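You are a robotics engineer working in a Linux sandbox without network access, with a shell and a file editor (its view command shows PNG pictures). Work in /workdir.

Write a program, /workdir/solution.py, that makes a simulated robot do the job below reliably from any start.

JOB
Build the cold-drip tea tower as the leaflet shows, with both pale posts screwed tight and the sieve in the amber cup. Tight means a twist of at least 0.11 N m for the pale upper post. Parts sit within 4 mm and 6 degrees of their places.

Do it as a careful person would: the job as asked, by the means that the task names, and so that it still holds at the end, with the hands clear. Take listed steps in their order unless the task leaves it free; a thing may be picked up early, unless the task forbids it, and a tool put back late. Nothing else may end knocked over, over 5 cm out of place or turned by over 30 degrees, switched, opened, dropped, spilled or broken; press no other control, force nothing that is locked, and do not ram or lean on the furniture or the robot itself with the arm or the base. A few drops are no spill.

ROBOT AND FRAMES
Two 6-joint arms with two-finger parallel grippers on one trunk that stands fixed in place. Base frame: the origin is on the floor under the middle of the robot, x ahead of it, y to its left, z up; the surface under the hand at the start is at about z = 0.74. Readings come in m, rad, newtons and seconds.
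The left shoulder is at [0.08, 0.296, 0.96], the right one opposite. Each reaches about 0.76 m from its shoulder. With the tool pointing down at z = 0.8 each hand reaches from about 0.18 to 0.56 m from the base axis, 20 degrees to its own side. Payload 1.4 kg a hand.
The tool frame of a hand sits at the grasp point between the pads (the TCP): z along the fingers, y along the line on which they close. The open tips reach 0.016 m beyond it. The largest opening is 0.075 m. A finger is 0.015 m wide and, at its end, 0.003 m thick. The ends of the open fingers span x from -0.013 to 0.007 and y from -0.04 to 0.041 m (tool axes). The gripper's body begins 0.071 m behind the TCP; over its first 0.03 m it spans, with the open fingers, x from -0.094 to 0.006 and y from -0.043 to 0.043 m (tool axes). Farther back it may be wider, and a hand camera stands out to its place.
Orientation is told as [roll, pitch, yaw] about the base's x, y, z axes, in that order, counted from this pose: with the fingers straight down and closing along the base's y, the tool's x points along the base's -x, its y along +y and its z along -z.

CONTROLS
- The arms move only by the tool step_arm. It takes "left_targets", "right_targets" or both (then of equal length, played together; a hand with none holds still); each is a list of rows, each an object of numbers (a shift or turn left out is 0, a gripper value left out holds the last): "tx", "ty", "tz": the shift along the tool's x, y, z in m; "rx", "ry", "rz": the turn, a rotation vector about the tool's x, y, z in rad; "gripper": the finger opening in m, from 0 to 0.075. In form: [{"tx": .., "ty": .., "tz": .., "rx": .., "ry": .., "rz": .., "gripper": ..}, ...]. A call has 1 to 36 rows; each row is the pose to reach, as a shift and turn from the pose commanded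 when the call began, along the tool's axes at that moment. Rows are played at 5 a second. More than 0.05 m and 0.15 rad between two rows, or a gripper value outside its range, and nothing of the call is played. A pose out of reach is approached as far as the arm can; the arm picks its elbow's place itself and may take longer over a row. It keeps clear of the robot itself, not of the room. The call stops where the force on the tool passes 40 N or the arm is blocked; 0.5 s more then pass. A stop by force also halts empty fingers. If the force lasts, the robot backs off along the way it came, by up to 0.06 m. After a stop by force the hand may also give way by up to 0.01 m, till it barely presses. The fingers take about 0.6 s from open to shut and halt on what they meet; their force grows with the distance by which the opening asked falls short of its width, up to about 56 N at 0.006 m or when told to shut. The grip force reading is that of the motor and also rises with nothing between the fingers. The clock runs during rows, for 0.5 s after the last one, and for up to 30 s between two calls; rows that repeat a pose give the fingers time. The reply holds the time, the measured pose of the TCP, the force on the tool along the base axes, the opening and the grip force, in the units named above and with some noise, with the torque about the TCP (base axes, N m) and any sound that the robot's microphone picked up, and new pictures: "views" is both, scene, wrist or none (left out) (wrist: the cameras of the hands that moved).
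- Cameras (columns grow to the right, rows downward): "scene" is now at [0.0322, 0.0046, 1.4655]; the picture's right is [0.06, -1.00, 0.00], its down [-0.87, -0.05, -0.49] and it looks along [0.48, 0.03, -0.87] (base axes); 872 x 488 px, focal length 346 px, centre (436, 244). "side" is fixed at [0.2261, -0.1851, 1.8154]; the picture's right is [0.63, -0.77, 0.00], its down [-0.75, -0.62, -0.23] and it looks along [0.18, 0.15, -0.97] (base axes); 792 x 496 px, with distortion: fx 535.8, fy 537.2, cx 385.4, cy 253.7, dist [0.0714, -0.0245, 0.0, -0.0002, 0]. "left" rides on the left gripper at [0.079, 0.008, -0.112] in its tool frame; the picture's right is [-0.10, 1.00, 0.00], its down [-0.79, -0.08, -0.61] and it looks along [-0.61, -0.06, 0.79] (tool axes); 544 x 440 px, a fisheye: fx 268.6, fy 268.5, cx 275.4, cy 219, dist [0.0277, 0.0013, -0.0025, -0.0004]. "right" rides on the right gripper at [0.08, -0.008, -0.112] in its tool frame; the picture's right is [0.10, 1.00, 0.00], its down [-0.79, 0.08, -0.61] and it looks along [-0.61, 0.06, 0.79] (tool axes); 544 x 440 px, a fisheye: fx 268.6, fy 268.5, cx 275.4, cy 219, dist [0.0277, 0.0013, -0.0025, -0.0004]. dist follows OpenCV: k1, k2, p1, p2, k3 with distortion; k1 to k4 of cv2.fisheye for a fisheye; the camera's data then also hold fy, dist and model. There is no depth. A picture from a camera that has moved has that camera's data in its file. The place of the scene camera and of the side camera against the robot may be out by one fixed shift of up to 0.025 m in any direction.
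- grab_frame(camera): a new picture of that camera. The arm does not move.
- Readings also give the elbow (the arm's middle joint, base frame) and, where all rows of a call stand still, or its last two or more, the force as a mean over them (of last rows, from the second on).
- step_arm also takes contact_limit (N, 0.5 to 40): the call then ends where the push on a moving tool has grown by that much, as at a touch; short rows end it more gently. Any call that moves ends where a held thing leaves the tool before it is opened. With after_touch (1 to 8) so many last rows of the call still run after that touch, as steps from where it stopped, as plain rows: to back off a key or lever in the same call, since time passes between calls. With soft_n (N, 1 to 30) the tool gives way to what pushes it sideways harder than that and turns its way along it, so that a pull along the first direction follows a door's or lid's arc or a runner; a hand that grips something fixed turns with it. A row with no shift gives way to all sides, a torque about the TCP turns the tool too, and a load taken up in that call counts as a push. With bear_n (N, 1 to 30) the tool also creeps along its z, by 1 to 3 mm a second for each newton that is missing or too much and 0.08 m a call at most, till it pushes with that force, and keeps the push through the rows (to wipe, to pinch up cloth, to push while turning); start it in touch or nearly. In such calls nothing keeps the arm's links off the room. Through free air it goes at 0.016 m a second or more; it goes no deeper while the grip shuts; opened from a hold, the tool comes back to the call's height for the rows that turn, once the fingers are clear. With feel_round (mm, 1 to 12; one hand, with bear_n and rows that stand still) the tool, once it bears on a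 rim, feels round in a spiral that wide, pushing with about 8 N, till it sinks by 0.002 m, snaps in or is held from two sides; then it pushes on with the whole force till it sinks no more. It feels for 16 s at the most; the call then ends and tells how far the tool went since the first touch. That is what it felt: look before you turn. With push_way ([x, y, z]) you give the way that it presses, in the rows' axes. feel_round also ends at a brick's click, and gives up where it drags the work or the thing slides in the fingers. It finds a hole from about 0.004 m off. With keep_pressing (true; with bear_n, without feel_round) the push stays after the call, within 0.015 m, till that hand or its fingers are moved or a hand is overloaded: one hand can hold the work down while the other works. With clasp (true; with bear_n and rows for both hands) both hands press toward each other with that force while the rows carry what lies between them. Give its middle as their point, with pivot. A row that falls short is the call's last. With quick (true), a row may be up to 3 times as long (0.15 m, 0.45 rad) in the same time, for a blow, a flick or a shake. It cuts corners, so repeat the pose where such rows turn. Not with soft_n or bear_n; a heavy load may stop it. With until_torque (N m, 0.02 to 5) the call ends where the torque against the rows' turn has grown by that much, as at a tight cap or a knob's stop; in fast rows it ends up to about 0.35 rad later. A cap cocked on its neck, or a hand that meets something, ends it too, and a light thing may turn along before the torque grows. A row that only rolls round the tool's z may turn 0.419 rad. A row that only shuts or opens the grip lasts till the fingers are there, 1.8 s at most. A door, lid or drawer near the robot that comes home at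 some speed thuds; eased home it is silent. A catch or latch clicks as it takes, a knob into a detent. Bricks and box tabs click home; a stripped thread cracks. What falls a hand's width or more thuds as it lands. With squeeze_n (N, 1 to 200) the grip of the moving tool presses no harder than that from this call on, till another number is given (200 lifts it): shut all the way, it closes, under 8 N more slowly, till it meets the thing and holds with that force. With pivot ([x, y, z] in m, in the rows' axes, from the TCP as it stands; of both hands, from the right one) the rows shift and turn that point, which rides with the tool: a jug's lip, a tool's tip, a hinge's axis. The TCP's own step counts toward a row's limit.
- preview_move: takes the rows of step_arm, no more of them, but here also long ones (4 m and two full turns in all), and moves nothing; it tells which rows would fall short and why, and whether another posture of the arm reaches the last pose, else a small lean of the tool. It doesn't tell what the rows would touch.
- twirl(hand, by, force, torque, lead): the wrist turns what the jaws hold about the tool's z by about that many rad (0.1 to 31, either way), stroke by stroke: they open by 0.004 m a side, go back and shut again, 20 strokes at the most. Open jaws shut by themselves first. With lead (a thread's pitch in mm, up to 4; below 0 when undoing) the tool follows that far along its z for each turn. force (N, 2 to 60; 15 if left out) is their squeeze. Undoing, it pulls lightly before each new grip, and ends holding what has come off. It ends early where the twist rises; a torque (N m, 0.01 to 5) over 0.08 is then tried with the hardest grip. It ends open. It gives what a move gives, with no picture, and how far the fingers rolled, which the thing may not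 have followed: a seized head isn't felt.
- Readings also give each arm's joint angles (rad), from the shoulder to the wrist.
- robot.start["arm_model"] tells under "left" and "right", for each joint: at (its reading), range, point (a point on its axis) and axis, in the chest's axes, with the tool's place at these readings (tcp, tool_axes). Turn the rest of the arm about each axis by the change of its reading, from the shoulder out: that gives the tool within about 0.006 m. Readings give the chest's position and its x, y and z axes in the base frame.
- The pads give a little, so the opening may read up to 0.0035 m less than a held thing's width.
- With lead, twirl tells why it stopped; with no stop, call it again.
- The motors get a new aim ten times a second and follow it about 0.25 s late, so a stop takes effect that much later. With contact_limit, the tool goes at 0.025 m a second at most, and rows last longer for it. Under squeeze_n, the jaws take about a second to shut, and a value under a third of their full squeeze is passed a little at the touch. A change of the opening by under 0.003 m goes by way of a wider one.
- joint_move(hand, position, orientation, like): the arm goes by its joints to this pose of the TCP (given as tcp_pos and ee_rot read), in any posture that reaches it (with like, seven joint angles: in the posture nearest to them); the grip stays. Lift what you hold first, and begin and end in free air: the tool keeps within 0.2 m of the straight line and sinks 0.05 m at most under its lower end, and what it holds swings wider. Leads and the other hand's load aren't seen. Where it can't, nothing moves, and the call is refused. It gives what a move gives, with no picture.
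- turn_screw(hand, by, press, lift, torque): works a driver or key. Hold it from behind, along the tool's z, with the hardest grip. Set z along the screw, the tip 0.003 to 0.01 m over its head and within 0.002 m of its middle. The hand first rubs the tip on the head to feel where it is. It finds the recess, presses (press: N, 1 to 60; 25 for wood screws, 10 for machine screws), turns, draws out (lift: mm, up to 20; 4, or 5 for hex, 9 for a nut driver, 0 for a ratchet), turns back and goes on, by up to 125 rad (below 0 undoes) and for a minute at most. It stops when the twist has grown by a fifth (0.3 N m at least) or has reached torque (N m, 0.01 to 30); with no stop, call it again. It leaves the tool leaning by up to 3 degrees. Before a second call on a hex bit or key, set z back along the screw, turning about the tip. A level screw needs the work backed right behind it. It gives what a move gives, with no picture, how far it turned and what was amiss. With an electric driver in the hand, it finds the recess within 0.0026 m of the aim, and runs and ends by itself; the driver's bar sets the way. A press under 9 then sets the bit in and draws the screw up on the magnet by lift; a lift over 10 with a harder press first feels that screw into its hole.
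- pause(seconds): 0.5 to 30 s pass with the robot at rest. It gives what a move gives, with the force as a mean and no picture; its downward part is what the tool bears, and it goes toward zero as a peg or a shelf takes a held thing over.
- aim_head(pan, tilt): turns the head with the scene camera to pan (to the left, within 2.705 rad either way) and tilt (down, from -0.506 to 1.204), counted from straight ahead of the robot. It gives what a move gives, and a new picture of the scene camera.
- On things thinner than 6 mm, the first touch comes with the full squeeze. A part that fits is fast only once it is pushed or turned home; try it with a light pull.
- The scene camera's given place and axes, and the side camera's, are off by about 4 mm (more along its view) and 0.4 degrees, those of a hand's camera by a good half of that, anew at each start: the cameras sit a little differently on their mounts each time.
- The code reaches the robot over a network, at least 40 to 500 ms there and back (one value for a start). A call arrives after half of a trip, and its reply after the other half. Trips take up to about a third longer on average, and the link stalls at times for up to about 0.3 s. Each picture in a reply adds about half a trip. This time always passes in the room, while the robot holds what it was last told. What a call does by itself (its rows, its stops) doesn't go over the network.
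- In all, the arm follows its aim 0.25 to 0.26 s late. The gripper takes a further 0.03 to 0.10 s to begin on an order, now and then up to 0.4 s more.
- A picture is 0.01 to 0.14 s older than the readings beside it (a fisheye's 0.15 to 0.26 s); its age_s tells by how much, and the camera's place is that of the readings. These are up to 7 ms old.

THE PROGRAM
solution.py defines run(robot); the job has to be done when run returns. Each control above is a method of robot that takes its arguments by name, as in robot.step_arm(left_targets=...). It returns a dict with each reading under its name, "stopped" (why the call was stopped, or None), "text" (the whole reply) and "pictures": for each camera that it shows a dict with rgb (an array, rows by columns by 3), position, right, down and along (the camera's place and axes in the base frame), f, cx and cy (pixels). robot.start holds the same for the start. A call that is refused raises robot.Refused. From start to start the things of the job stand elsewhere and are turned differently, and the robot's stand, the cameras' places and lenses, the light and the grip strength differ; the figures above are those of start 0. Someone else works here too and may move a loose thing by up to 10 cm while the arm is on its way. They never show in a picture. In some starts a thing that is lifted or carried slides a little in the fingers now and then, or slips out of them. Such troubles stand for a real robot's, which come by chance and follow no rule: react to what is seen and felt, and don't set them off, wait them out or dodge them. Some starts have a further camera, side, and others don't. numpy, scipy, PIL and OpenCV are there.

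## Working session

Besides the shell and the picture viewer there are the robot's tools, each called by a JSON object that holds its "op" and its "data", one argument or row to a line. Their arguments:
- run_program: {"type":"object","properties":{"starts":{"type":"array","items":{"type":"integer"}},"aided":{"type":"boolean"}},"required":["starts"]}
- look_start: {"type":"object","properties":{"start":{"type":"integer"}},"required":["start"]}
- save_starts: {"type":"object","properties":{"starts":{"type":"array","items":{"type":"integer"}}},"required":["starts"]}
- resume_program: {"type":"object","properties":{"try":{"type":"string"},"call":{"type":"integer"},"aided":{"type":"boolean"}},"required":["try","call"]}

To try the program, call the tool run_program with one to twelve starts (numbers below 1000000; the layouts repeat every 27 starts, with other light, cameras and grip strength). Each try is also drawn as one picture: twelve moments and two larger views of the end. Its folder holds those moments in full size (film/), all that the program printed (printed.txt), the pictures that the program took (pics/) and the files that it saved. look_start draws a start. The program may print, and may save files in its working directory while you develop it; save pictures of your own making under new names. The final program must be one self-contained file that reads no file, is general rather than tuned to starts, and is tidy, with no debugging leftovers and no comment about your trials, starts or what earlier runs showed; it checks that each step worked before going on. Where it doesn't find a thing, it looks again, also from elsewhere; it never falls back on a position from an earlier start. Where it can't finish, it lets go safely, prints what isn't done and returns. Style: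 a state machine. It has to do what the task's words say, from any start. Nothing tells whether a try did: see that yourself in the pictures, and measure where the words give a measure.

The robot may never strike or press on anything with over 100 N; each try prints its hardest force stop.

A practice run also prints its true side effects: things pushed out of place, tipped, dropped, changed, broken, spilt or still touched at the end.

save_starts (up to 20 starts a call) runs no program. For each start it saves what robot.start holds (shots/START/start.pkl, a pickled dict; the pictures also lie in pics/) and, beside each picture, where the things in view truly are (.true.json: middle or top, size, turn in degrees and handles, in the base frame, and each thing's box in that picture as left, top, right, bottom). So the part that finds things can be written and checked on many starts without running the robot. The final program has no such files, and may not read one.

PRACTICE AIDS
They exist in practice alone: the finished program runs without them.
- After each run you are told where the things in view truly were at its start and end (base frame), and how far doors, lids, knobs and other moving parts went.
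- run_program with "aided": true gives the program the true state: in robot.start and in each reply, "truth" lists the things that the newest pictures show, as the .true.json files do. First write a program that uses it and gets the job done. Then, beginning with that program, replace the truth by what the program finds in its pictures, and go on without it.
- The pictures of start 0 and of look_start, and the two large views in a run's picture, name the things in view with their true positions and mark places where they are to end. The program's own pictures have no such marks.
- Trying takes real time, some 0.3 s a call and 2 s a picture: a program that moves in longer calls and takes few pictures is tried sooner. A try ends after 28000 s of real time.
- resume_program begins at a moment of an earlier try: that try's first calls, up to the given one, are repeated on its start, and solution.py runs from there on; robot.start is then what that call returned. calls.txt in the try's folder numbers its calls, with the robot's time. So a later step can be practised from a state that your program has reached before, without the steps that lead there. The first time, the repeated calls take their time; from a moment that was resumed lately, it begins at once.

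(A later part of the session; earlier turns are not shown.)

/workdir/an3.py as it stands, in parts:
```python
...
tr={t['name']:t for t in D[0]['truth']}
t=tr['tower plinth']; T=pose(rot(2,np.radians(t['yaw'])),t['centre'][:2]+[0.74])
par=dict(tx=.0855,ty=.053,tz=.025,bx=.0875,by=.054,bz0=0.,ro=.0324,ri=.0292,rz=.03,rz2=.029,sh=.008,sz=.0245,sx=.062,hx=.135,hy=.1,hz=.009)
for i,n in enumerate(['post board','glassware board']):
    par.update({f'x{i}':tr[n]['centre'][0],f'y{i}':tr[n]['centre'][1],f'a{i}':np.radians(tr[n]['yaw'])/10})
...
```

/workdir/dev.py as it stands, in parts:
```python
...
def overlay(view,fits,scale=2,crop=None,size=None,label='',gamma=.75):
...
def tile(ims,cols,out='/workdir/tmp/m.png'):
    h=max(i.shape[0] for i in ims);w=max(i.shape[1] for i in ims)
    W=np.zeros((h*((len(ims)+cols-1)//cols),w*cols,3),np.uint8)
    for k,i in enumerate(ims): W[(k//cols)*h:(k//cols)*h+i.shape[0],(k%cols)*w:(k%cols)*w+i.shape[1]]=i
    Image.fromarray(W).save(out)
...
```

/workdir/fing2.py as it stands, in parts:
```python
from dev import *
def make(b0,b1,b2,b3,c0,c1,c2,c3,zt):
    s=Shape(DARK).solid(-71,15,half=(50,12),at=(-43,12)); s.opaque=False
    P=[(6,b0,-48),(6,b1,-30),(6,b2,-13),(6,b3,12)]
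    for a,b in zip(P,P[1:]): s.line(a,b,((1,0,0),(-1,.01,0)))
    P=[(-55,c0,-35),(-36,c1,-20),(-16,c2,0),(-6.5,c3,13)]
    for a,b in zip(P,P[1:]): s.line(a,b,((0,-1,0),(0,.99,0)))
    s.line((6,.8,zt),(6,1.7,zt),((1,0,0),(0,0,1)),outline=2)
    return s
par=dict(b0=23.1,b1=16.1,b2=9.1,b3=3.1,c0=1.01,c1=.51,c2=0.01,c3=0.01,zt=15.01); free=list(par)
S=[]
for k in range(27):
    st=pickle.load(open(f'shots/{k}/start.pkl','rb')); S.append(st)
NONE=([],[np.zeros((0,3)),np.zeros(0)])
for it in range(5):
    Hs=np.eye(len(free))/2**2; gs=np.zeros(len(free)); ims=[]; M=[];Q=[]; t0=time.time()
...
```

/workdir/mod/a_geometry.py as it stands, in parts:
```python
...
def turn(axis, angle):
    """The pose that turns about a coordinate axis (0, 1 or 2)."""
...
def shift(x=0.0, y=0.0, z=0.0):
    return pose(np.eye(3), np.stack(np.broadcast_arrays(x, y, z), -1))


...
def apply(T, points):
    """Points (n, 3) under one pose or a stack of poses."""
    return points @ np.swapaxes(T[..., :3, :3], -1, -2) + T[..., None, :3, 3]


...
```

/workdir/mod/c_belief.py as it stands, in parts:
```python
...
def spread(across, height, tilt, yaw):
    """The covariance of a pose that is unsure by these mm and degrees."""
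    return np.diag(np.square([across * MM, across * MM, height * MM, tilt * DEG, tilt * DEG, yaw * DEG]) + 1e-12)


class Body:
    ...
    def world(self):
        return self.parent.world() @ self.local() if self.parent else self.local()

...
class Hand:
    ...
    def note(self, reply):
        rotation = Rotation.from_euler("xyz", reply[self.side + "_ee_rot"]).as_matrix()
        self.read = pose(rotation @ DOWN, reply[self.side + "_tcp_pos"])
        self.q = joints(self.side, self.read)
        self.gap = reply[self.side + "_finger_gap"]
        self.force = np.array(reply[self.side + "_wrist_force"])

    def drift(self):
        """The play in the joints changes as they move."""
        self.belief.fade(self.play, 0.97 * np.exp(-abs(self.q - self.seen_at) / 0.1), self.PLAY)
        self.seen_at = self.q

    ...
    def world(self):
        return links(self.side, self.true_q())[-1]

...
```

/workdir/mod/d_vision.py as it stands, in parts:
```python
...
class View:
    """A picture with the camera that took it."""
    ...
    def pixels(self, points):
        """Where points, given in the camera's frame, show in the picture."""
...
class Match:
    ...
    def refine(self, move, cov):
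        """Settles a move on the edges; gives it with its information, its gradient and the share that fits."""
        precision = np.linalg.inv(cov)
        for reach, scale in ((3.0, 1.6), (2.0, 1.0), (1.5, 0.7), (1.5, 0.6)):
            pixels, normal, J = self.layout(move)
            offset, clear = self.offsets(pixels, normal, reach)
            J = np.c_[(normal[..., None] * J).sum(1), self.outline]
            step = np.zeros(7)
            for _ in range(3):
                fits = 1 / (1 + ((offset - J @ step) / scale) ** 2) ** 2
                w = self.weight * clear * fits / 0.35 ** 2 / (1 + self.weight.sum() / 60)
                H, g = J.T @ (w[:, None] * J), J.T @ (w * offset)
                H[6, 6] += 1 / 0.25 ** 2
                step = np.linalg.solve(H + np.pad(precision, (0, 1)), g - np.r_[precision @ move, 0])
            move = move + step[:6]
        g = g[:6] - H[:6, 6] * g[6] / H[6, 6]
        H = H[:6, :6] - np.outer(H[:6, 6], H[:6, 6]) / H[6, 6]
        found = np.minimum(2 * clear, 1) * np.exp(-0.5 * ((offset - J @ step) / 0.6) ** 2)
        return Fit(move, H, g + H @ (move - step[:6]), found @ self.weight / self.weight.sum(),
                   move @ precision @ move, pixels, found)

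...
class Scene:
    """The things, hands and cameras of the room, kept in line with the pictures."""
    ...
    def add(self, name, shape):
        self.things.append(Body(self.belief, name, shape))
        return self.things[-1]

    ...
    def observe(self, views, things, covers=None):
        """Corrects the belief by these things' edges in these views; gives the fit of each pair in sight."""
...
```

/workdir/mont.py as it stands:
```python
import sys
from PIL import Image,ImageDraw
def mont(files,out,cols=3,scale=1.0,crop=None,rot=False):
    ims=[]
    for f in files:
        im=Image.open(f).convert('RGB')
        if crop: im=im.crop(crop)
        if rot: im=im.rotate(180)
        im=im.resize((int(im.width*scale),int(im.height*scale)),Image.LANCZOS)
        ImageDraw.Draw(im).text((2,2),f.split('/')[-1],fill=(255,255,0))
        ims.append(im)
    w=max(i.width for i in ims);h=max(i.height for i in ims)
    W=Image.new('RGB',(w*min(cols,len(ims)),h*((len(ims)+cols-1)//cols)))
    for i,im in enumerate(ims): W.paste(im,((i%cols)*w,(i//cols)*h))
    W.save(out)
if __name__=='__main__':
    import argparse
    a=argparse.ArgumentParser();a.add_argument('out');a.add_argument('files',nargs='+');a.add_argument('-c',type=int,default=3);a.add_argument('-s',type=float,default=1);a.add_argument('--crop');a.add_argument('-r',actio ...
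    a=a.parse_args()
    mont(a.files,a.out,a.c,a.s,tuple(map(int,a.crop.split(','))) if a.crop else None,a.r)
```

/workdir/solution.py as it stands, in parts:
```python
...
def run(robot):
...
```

View /workdir/tmp/m.png

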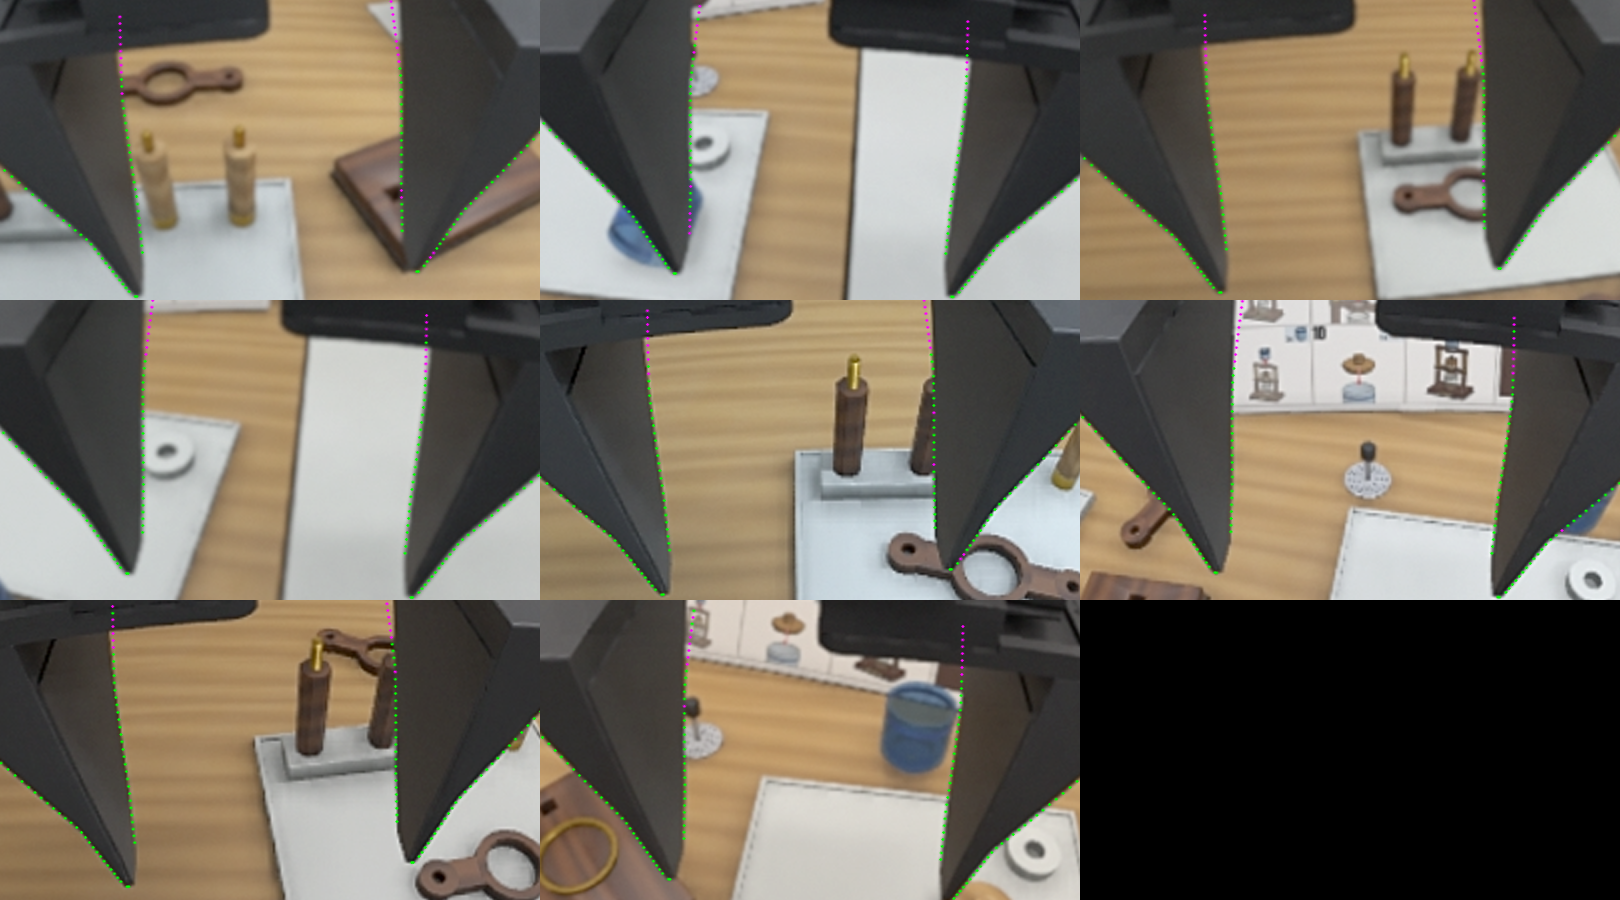

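```bash
cd /workdir; python3 - <<'E'
s=open('fing2.py').read()
s=s.replace("P=[(6,b0,-48),(6,b1,-30),(6,b2,-13),(6,b3,12)]","P=[(7.5,b0,-48),(7.5,b2,-13),(7.5,b3,12)]").replace("P=[(-55,c0,-35),(-36,c1,-20),(-16,c2,0),(-6.5,c3,13)]","P=[(-34.5,c1,-20),(-14.5,c2,0),(-5,c3,12)]").replace("(6,.8,zt),(6,1.7,zt)","(7.5,.6,zt),(7.5,1.5,zt)")
s=s.replace("b0,b1,b2,b3,c0,c1","b0,b2,b3,c1").replace("dict(b0=23.1,b1=16.1,b2=9.1,b3=3.1,c0=1.01,c1=.51,c2=0.01,c3=0.01,zt=15.01)","dict(b0=21.4,b2=6.7,b3=2.3,c1=.91,c2=-0.8,c3=-0.3,zt=13.3)").replace('range(5)','range(3)')
open('fing2.py','w').write(s)
E
python3 fing2.py
cat > meas0.py <<'E'
# BA of part dimensions on the probe pictures (independent cameras, things from truth)
from dev import *
import dims
KIND={'tower plinth':'plinth','dark lower post':'dark','pale upper post':'pale','wooden yoke':'yoke','glass beaker':'beaker','amber brewing cup':'cup','steel sieve':'sieve','blue water flask':'flask','wooden flask lid':'lid','post board':'board','glassware board':'board'}
def true_pose(t): return shift(*t['centre'][:2],t['foot_top_z'][0])@turn(2,t['yaw']*DEG)
def load(run,idx):
    D=pickle.load(open(f'runs/{run}/data.pkl','rb'))['shots']; k=int(run.split('start')[1]); st=pickle.load(open(f'shots/{k}/start.pkl','rb'))
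    sc=Scene(st); tr={}
    import glob
    for f in glob.glob(f'shots/{k}/pics/*.true.json'):
        for t in json.load(open(f))['things']: tr[t['name'],tuple(t['centre'])]=t
    sc.kinds={}
    for t in tr.values():
        if t['name'] in KIND and not t['tilt']:
            b=sc.add(t['name'],dims.make(KIND[t['name']])).put(true_pose(t),spread(.5,.3,.1,.5 if KIND[t['name']] in('plinth','dark','pale','yoke','board') else 0)); sc.kinds[b]=KIND[t['name']]
            if 'board' in t['name']:
                k='rack' if 'post' in t['name'] else 'stand'; c=sc.add(k,dims.make(k)).put(b.world(),spread(0,0,0,0),b); sc.kinds[c]=k
    return sc,[D[i] for i in (idx or range(len(D)))]
if __name__=='__main__':
  sc,D=load(sys.argv[1],eval(sys.argv[2])); ims=[]
  for s in D:
    if s['cam']=='scene': continue
    hand=sc.hands[s['cam']]
    for h in sc.hands.values(): h.note(s['r']); h.drift()
    v=View(s['pic'],hand.camera); t0=time.time()
    order=sorted(sc.things,key=lambda t:['plinth','board','yoke'].index(sc.kinds[t]) if sc.kinds[t] in('plinth','board','yoke') else 5)
    fits=sc.observe([v],order)
    print(s['tag'],s['cam'],'%.1fs'%(time.time()-t0),' '.join(f'{sc.kinds[t]}:{f.quality:.2f}' for (t,_),f in fits.items()))
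    ims.append(overlay(v,list(fits.values()),1.5)[150:])
  tile(ims[-4:],2)
E
python3 meas0.py 007_start3 "[10,11,14,18,22,26,30]"
```

```text
3.9932758808135986 {'b0': 21.28, 'b2': 6.69, 'b3': 2.26, 'c1': 0.86, 'c2': -0.78, 'c3': -0.47, 'zt': 13.3} mean [-0.1   0.26  0.11 -0.08 -0.06 -0.03] sd [1.94 1.39 2.39 0.15 0.13 0.12] 0.8410014677134223 0.9562543628261234
3.9282419681549072 {'b0': 21.27, 'b2': 6.69, 'b3': 2.26, 'c1': 0.86, 'c2': -0.77, 'c3': -0.49, 'zt': 13.29} mean [-0.26  0.26  0.08 -0.08 -0.   -0.03] sd [1.93 1.4  2.39 0.15 0.13 0.12] 0.8439840297899782 0.9603383950080858
3.946962356567383 {'b0': 21.27, 'b2': 6.69, 'b3': 2.26, 'c1': 0.86, 'c2': -0.77, 'c3': -0.49, 'zt': 13.28} mean [-0.26  0.26  0.08 -0.08 -0.01 -0.03] sd [1.93 1.41 2.39 0.15 0.13 0.12] 0.8436039944069244 0.960700739986102
[0.2  0.5  0.32 0.13 0.11 0.17]
lid pre right 0.6s plinth:0.84 board:0.91 board:0.63 yoke:0.77 dark:0.75 dark:0.68 beaker:0.53 cup:0.56 flask:0.76 lid:0.59 pale:0.70 pale:0.70 rack:0.20
lid at right 0.5s plinth:0.66 board:0.80 board:0.61 yoke:0.75 yoke:0.89 dark:0.85 dark:0.71 beaker:0.55 cup:0.60 flask:0.72 lid:0.66 pale:0.69 pale:0.68 rack:0.28 stand:0.46
beaker pre right 0.3s plinth:0.89 board:0.87 yoke:0.87 beaker:0.28 cup:0.37 sieve:0.58 flask:0.24 lid:0.14 stand:0.22
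flask pre right 0.3s board:0.97 yoke:0.98 cup:0.25 sieve:0.78 flask:0.30 stand:0.08
cup pre right 0.2s board:0.98 cup:0.27 sieve:0.82 flask:0.03 stand:0.12
sieve pre right 0.3s plinth:0.89 board:0.19 board:0.99 yoke:0.75 sieve:0.78 flask:0.12 pale:0.91
pale pre left 0.6s plinth:0.72 board:0.52 board:0.98 yoke:0.71 yoke:0.48 dark:0.79 dark:0.77 sieve:0.77 flask:0.20 pale:0.56 pale:0.59 rack:0.32
```

View /workdir/tmp/m.png

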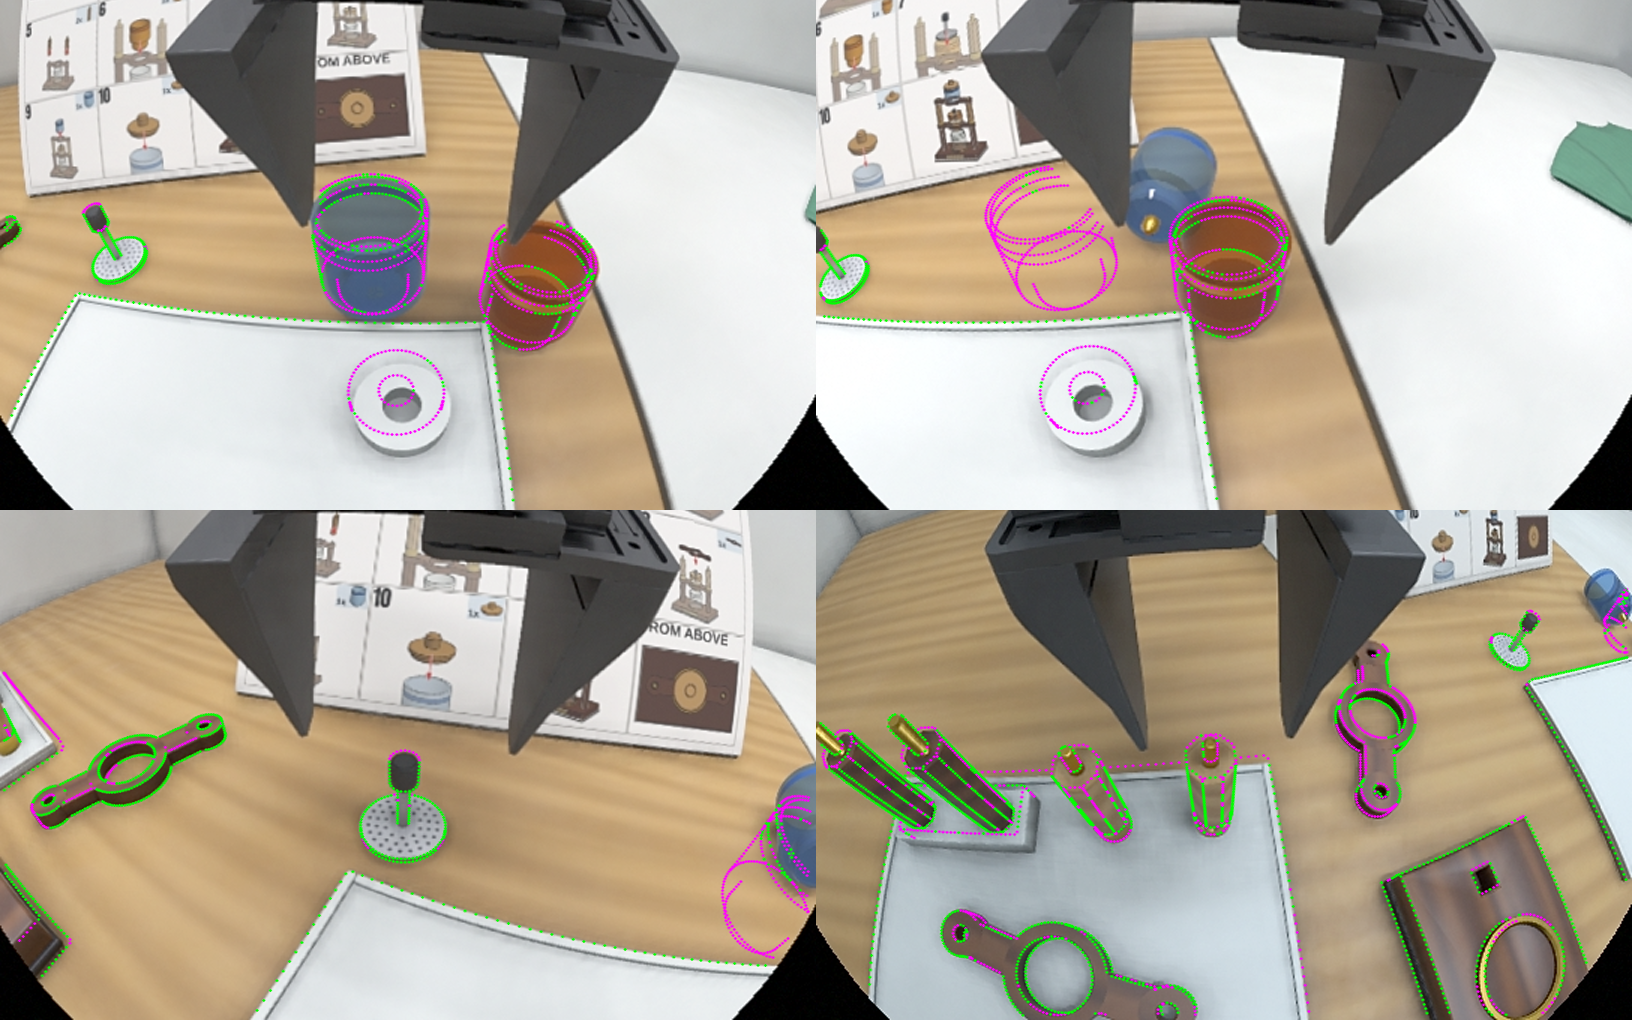

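```bash
cd /workdir; python3 - <<'E'
from dev import *
import glob
# leaflet truth + plate geometry
for k in (7,15,16,22):
    for f in glob.glob(f'shots/{k}/pics/*.true.json'):
        for t in json.load(open(f))['things']:
            if 'leaf' in t['name']: print(k,f[-20:],t)
ims=[]
for k in (15,22,7,16):
    st=pickle.load(open(f'shots/{k}/start.pkl','rb')); sc=Scene(st)
    for c in ('scene',):
        v=View(st['pictures'][c],sc.head); im=v.rgb.copy()
        P=np.array([(.155,y,.893) for y in np.arange(-.42,.43,.03)]+[(x,y,.893) for x in np.arange(-.1,.155,.03) for y in(-.42,.42)])
        for u in v.pixels(apply(inv(sc.head.world()),P)): cv2.circle(im,tuple(u.astype(int)),2,(0,255,0),-1)
        ims.append(im)
tile(ims,2)
E
python3 mont.py tmp/m2.png shots/{15,21,26,7,16,22}/pics/*{left,right}.png -c 4 -s 0.7 -r
```

```text
7 s/000_side.true.json {'name': 'tower leaflet', 'centre': [0.676, 0.003, 0.873], 'size': [0.42, 0.193, 0.265], 'yaw': -86.0, 'tilt': 0, 'foot_top_z': [0.74, 1.005], 'box': [319, 308, 561, 510]}
7 /000_scene.true.json {'name': 'tower leaflet', 'centre': [0.676, 0.003, 0.873], 'size': [0.42, 0.193, 0.265], 'yaw': -86.0, 'tilt': 0, 'foot_top_z': [0.74, 1.005], 'box': [383, 56, 564, 185]}
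7 /000_right.true.json {'name': 'tower leaflet', 'centre': [0.676, 0.003, 0.873], 'size': [0.42, 0.193, 0.265], 'yaw': -86.0, 'tilt': 0, 'foot_top_z': [0.74, 1.005], 'box': [112, 258, 373, 427]}
7 s/000_left.true.json {'name': 'tower leaflet', 'centre': [0.676, 0.003, 0.873], 'size': [0.42, 0.193, 0.265], 'yaw': -86.0, 'tilt': 0, 'foot_top_z': [0.74, 1.005], 'box': [49, 242, 268, 415]}
15 s/000_side.true.json {'name': 'tower leaflet', 'centre': [0.687, -0.212, 0.873], 'size': [0.42, 0.193, 0.265], 'yaw': -86.0, 'tilt': 0, 'foot_top_z': [0.74, 1.005], 'box': [380, -5, 669, 145]}
15 /000_scene.true.json {'name': 'tower leaflet', 'centre': [0.687, -0.212, 0.873], 'size': [0.42, 0.193, 0.265], 'yaw': -86.0, 'tilt': 0, 'foot_top_z': [0.74, 1.005], 'box': [349, 0, 552, 143]}
15 /000_right.true.json {'name': 'tower leaflet', 'centre': [0.687, -0.212, 0.873], 'size': [0.42, 0.193, 0.265], 'yaw': -86.0, 'tilt': 0, 'foot_top_z': [0.74, 1.005], 'box': [156, 247, 417, 411]}
15 s/000_left.true.json {'name': 'tower leaflet', 'centre': [0.687, -0.212, 0.873], 'size': [0.42, 0.193, 0.265], 'yaw': -86.0, 'tilt': 0, 'foot_top_z': [0.74, 1.005], 'box': [-24, 257, 152, 434]}
16 s/000_side.true.json {'name': 'tower leaflet', 'centre': [0.686, -0.193, 0.873], 'size': [0.42, 0.193, 0.265], 'yaw': -95.0, 'tilt': 0, 'foot_top_z': [0.74, 1.005], 'box': [441, 244, 594, 477]}
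16 /000_scene.true.json {'name': 'tower leaflet', 'centre': [0.686, -0.193, 0.873], 'size': [0.42, 0.193, 0.265], 'yaw': -95.0, 'tilt': 0, 'foot_top_z': [0.74, 1.005], 'box': [389, 20, 557, 149]}
16 /000_right.true.json {'name': 'tower leaflet', 'centre': [0.686, -0.193, 0.873], 'size': [0.42, 0.193, 0.265], 'yaw': -95.0, 'tilt': 0, 'foot_top_z': [0.74, 1.005], 'box': [97, 249, 398, 438]}
16 s/000_left.true.json {'name': 'tower leaflet', 'centre': [0.686, -0.193, 0.873], 'size': [0.42, 0.193, 0.265], 'yaw': -95.0, 'tilt': 0, 'foot_top_z': [0.74, 1.005], 'box': [-37, 256, 148, 430]}
22 s/000_side.true.json {'name': 'tower leaflet', 'centre': [0.779, -0.144, 0.873], 'size': [0.42, 0.193, 0.265], 'yaw': -91.0, 'tilt': 0, 'foot_top_z': [0.74, 1.005], 'box': [440, -6, 787, 182]}
22 /000_scene.true.json {'name': 'tower leaflet', 'centre': [0.779, -0.144, 0.873], 'size': [0.42, 0.193, 0.265], 'yaw': -91.0, 'tilt': 0, 'foot_top_z': [0.74, 1.005], 'box': [449, 14, 674, 174]}
22 /000_right.true.json {'name': 'tower leaflet', 'centre': [0.779, -0.144, 0.873], 'size': [0.42, 0.193, 0.265], 'yaw': -91.0, 'tilt': 0, 'foot_top_z': [0.74, 1.005], 'box': [145, 265, 406, 422]}
22 s/000_left.true.json {'name': 'tower leaflet', 'centre': [0.779, -0.144, 0.873], 'size': [0.42, 0.193, 0.265], 'yaw': -91.0, 'tilt': 0, 'foot_top_z': [0.74, 1.005], 'box': [4, 290, 167, 441]}
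```

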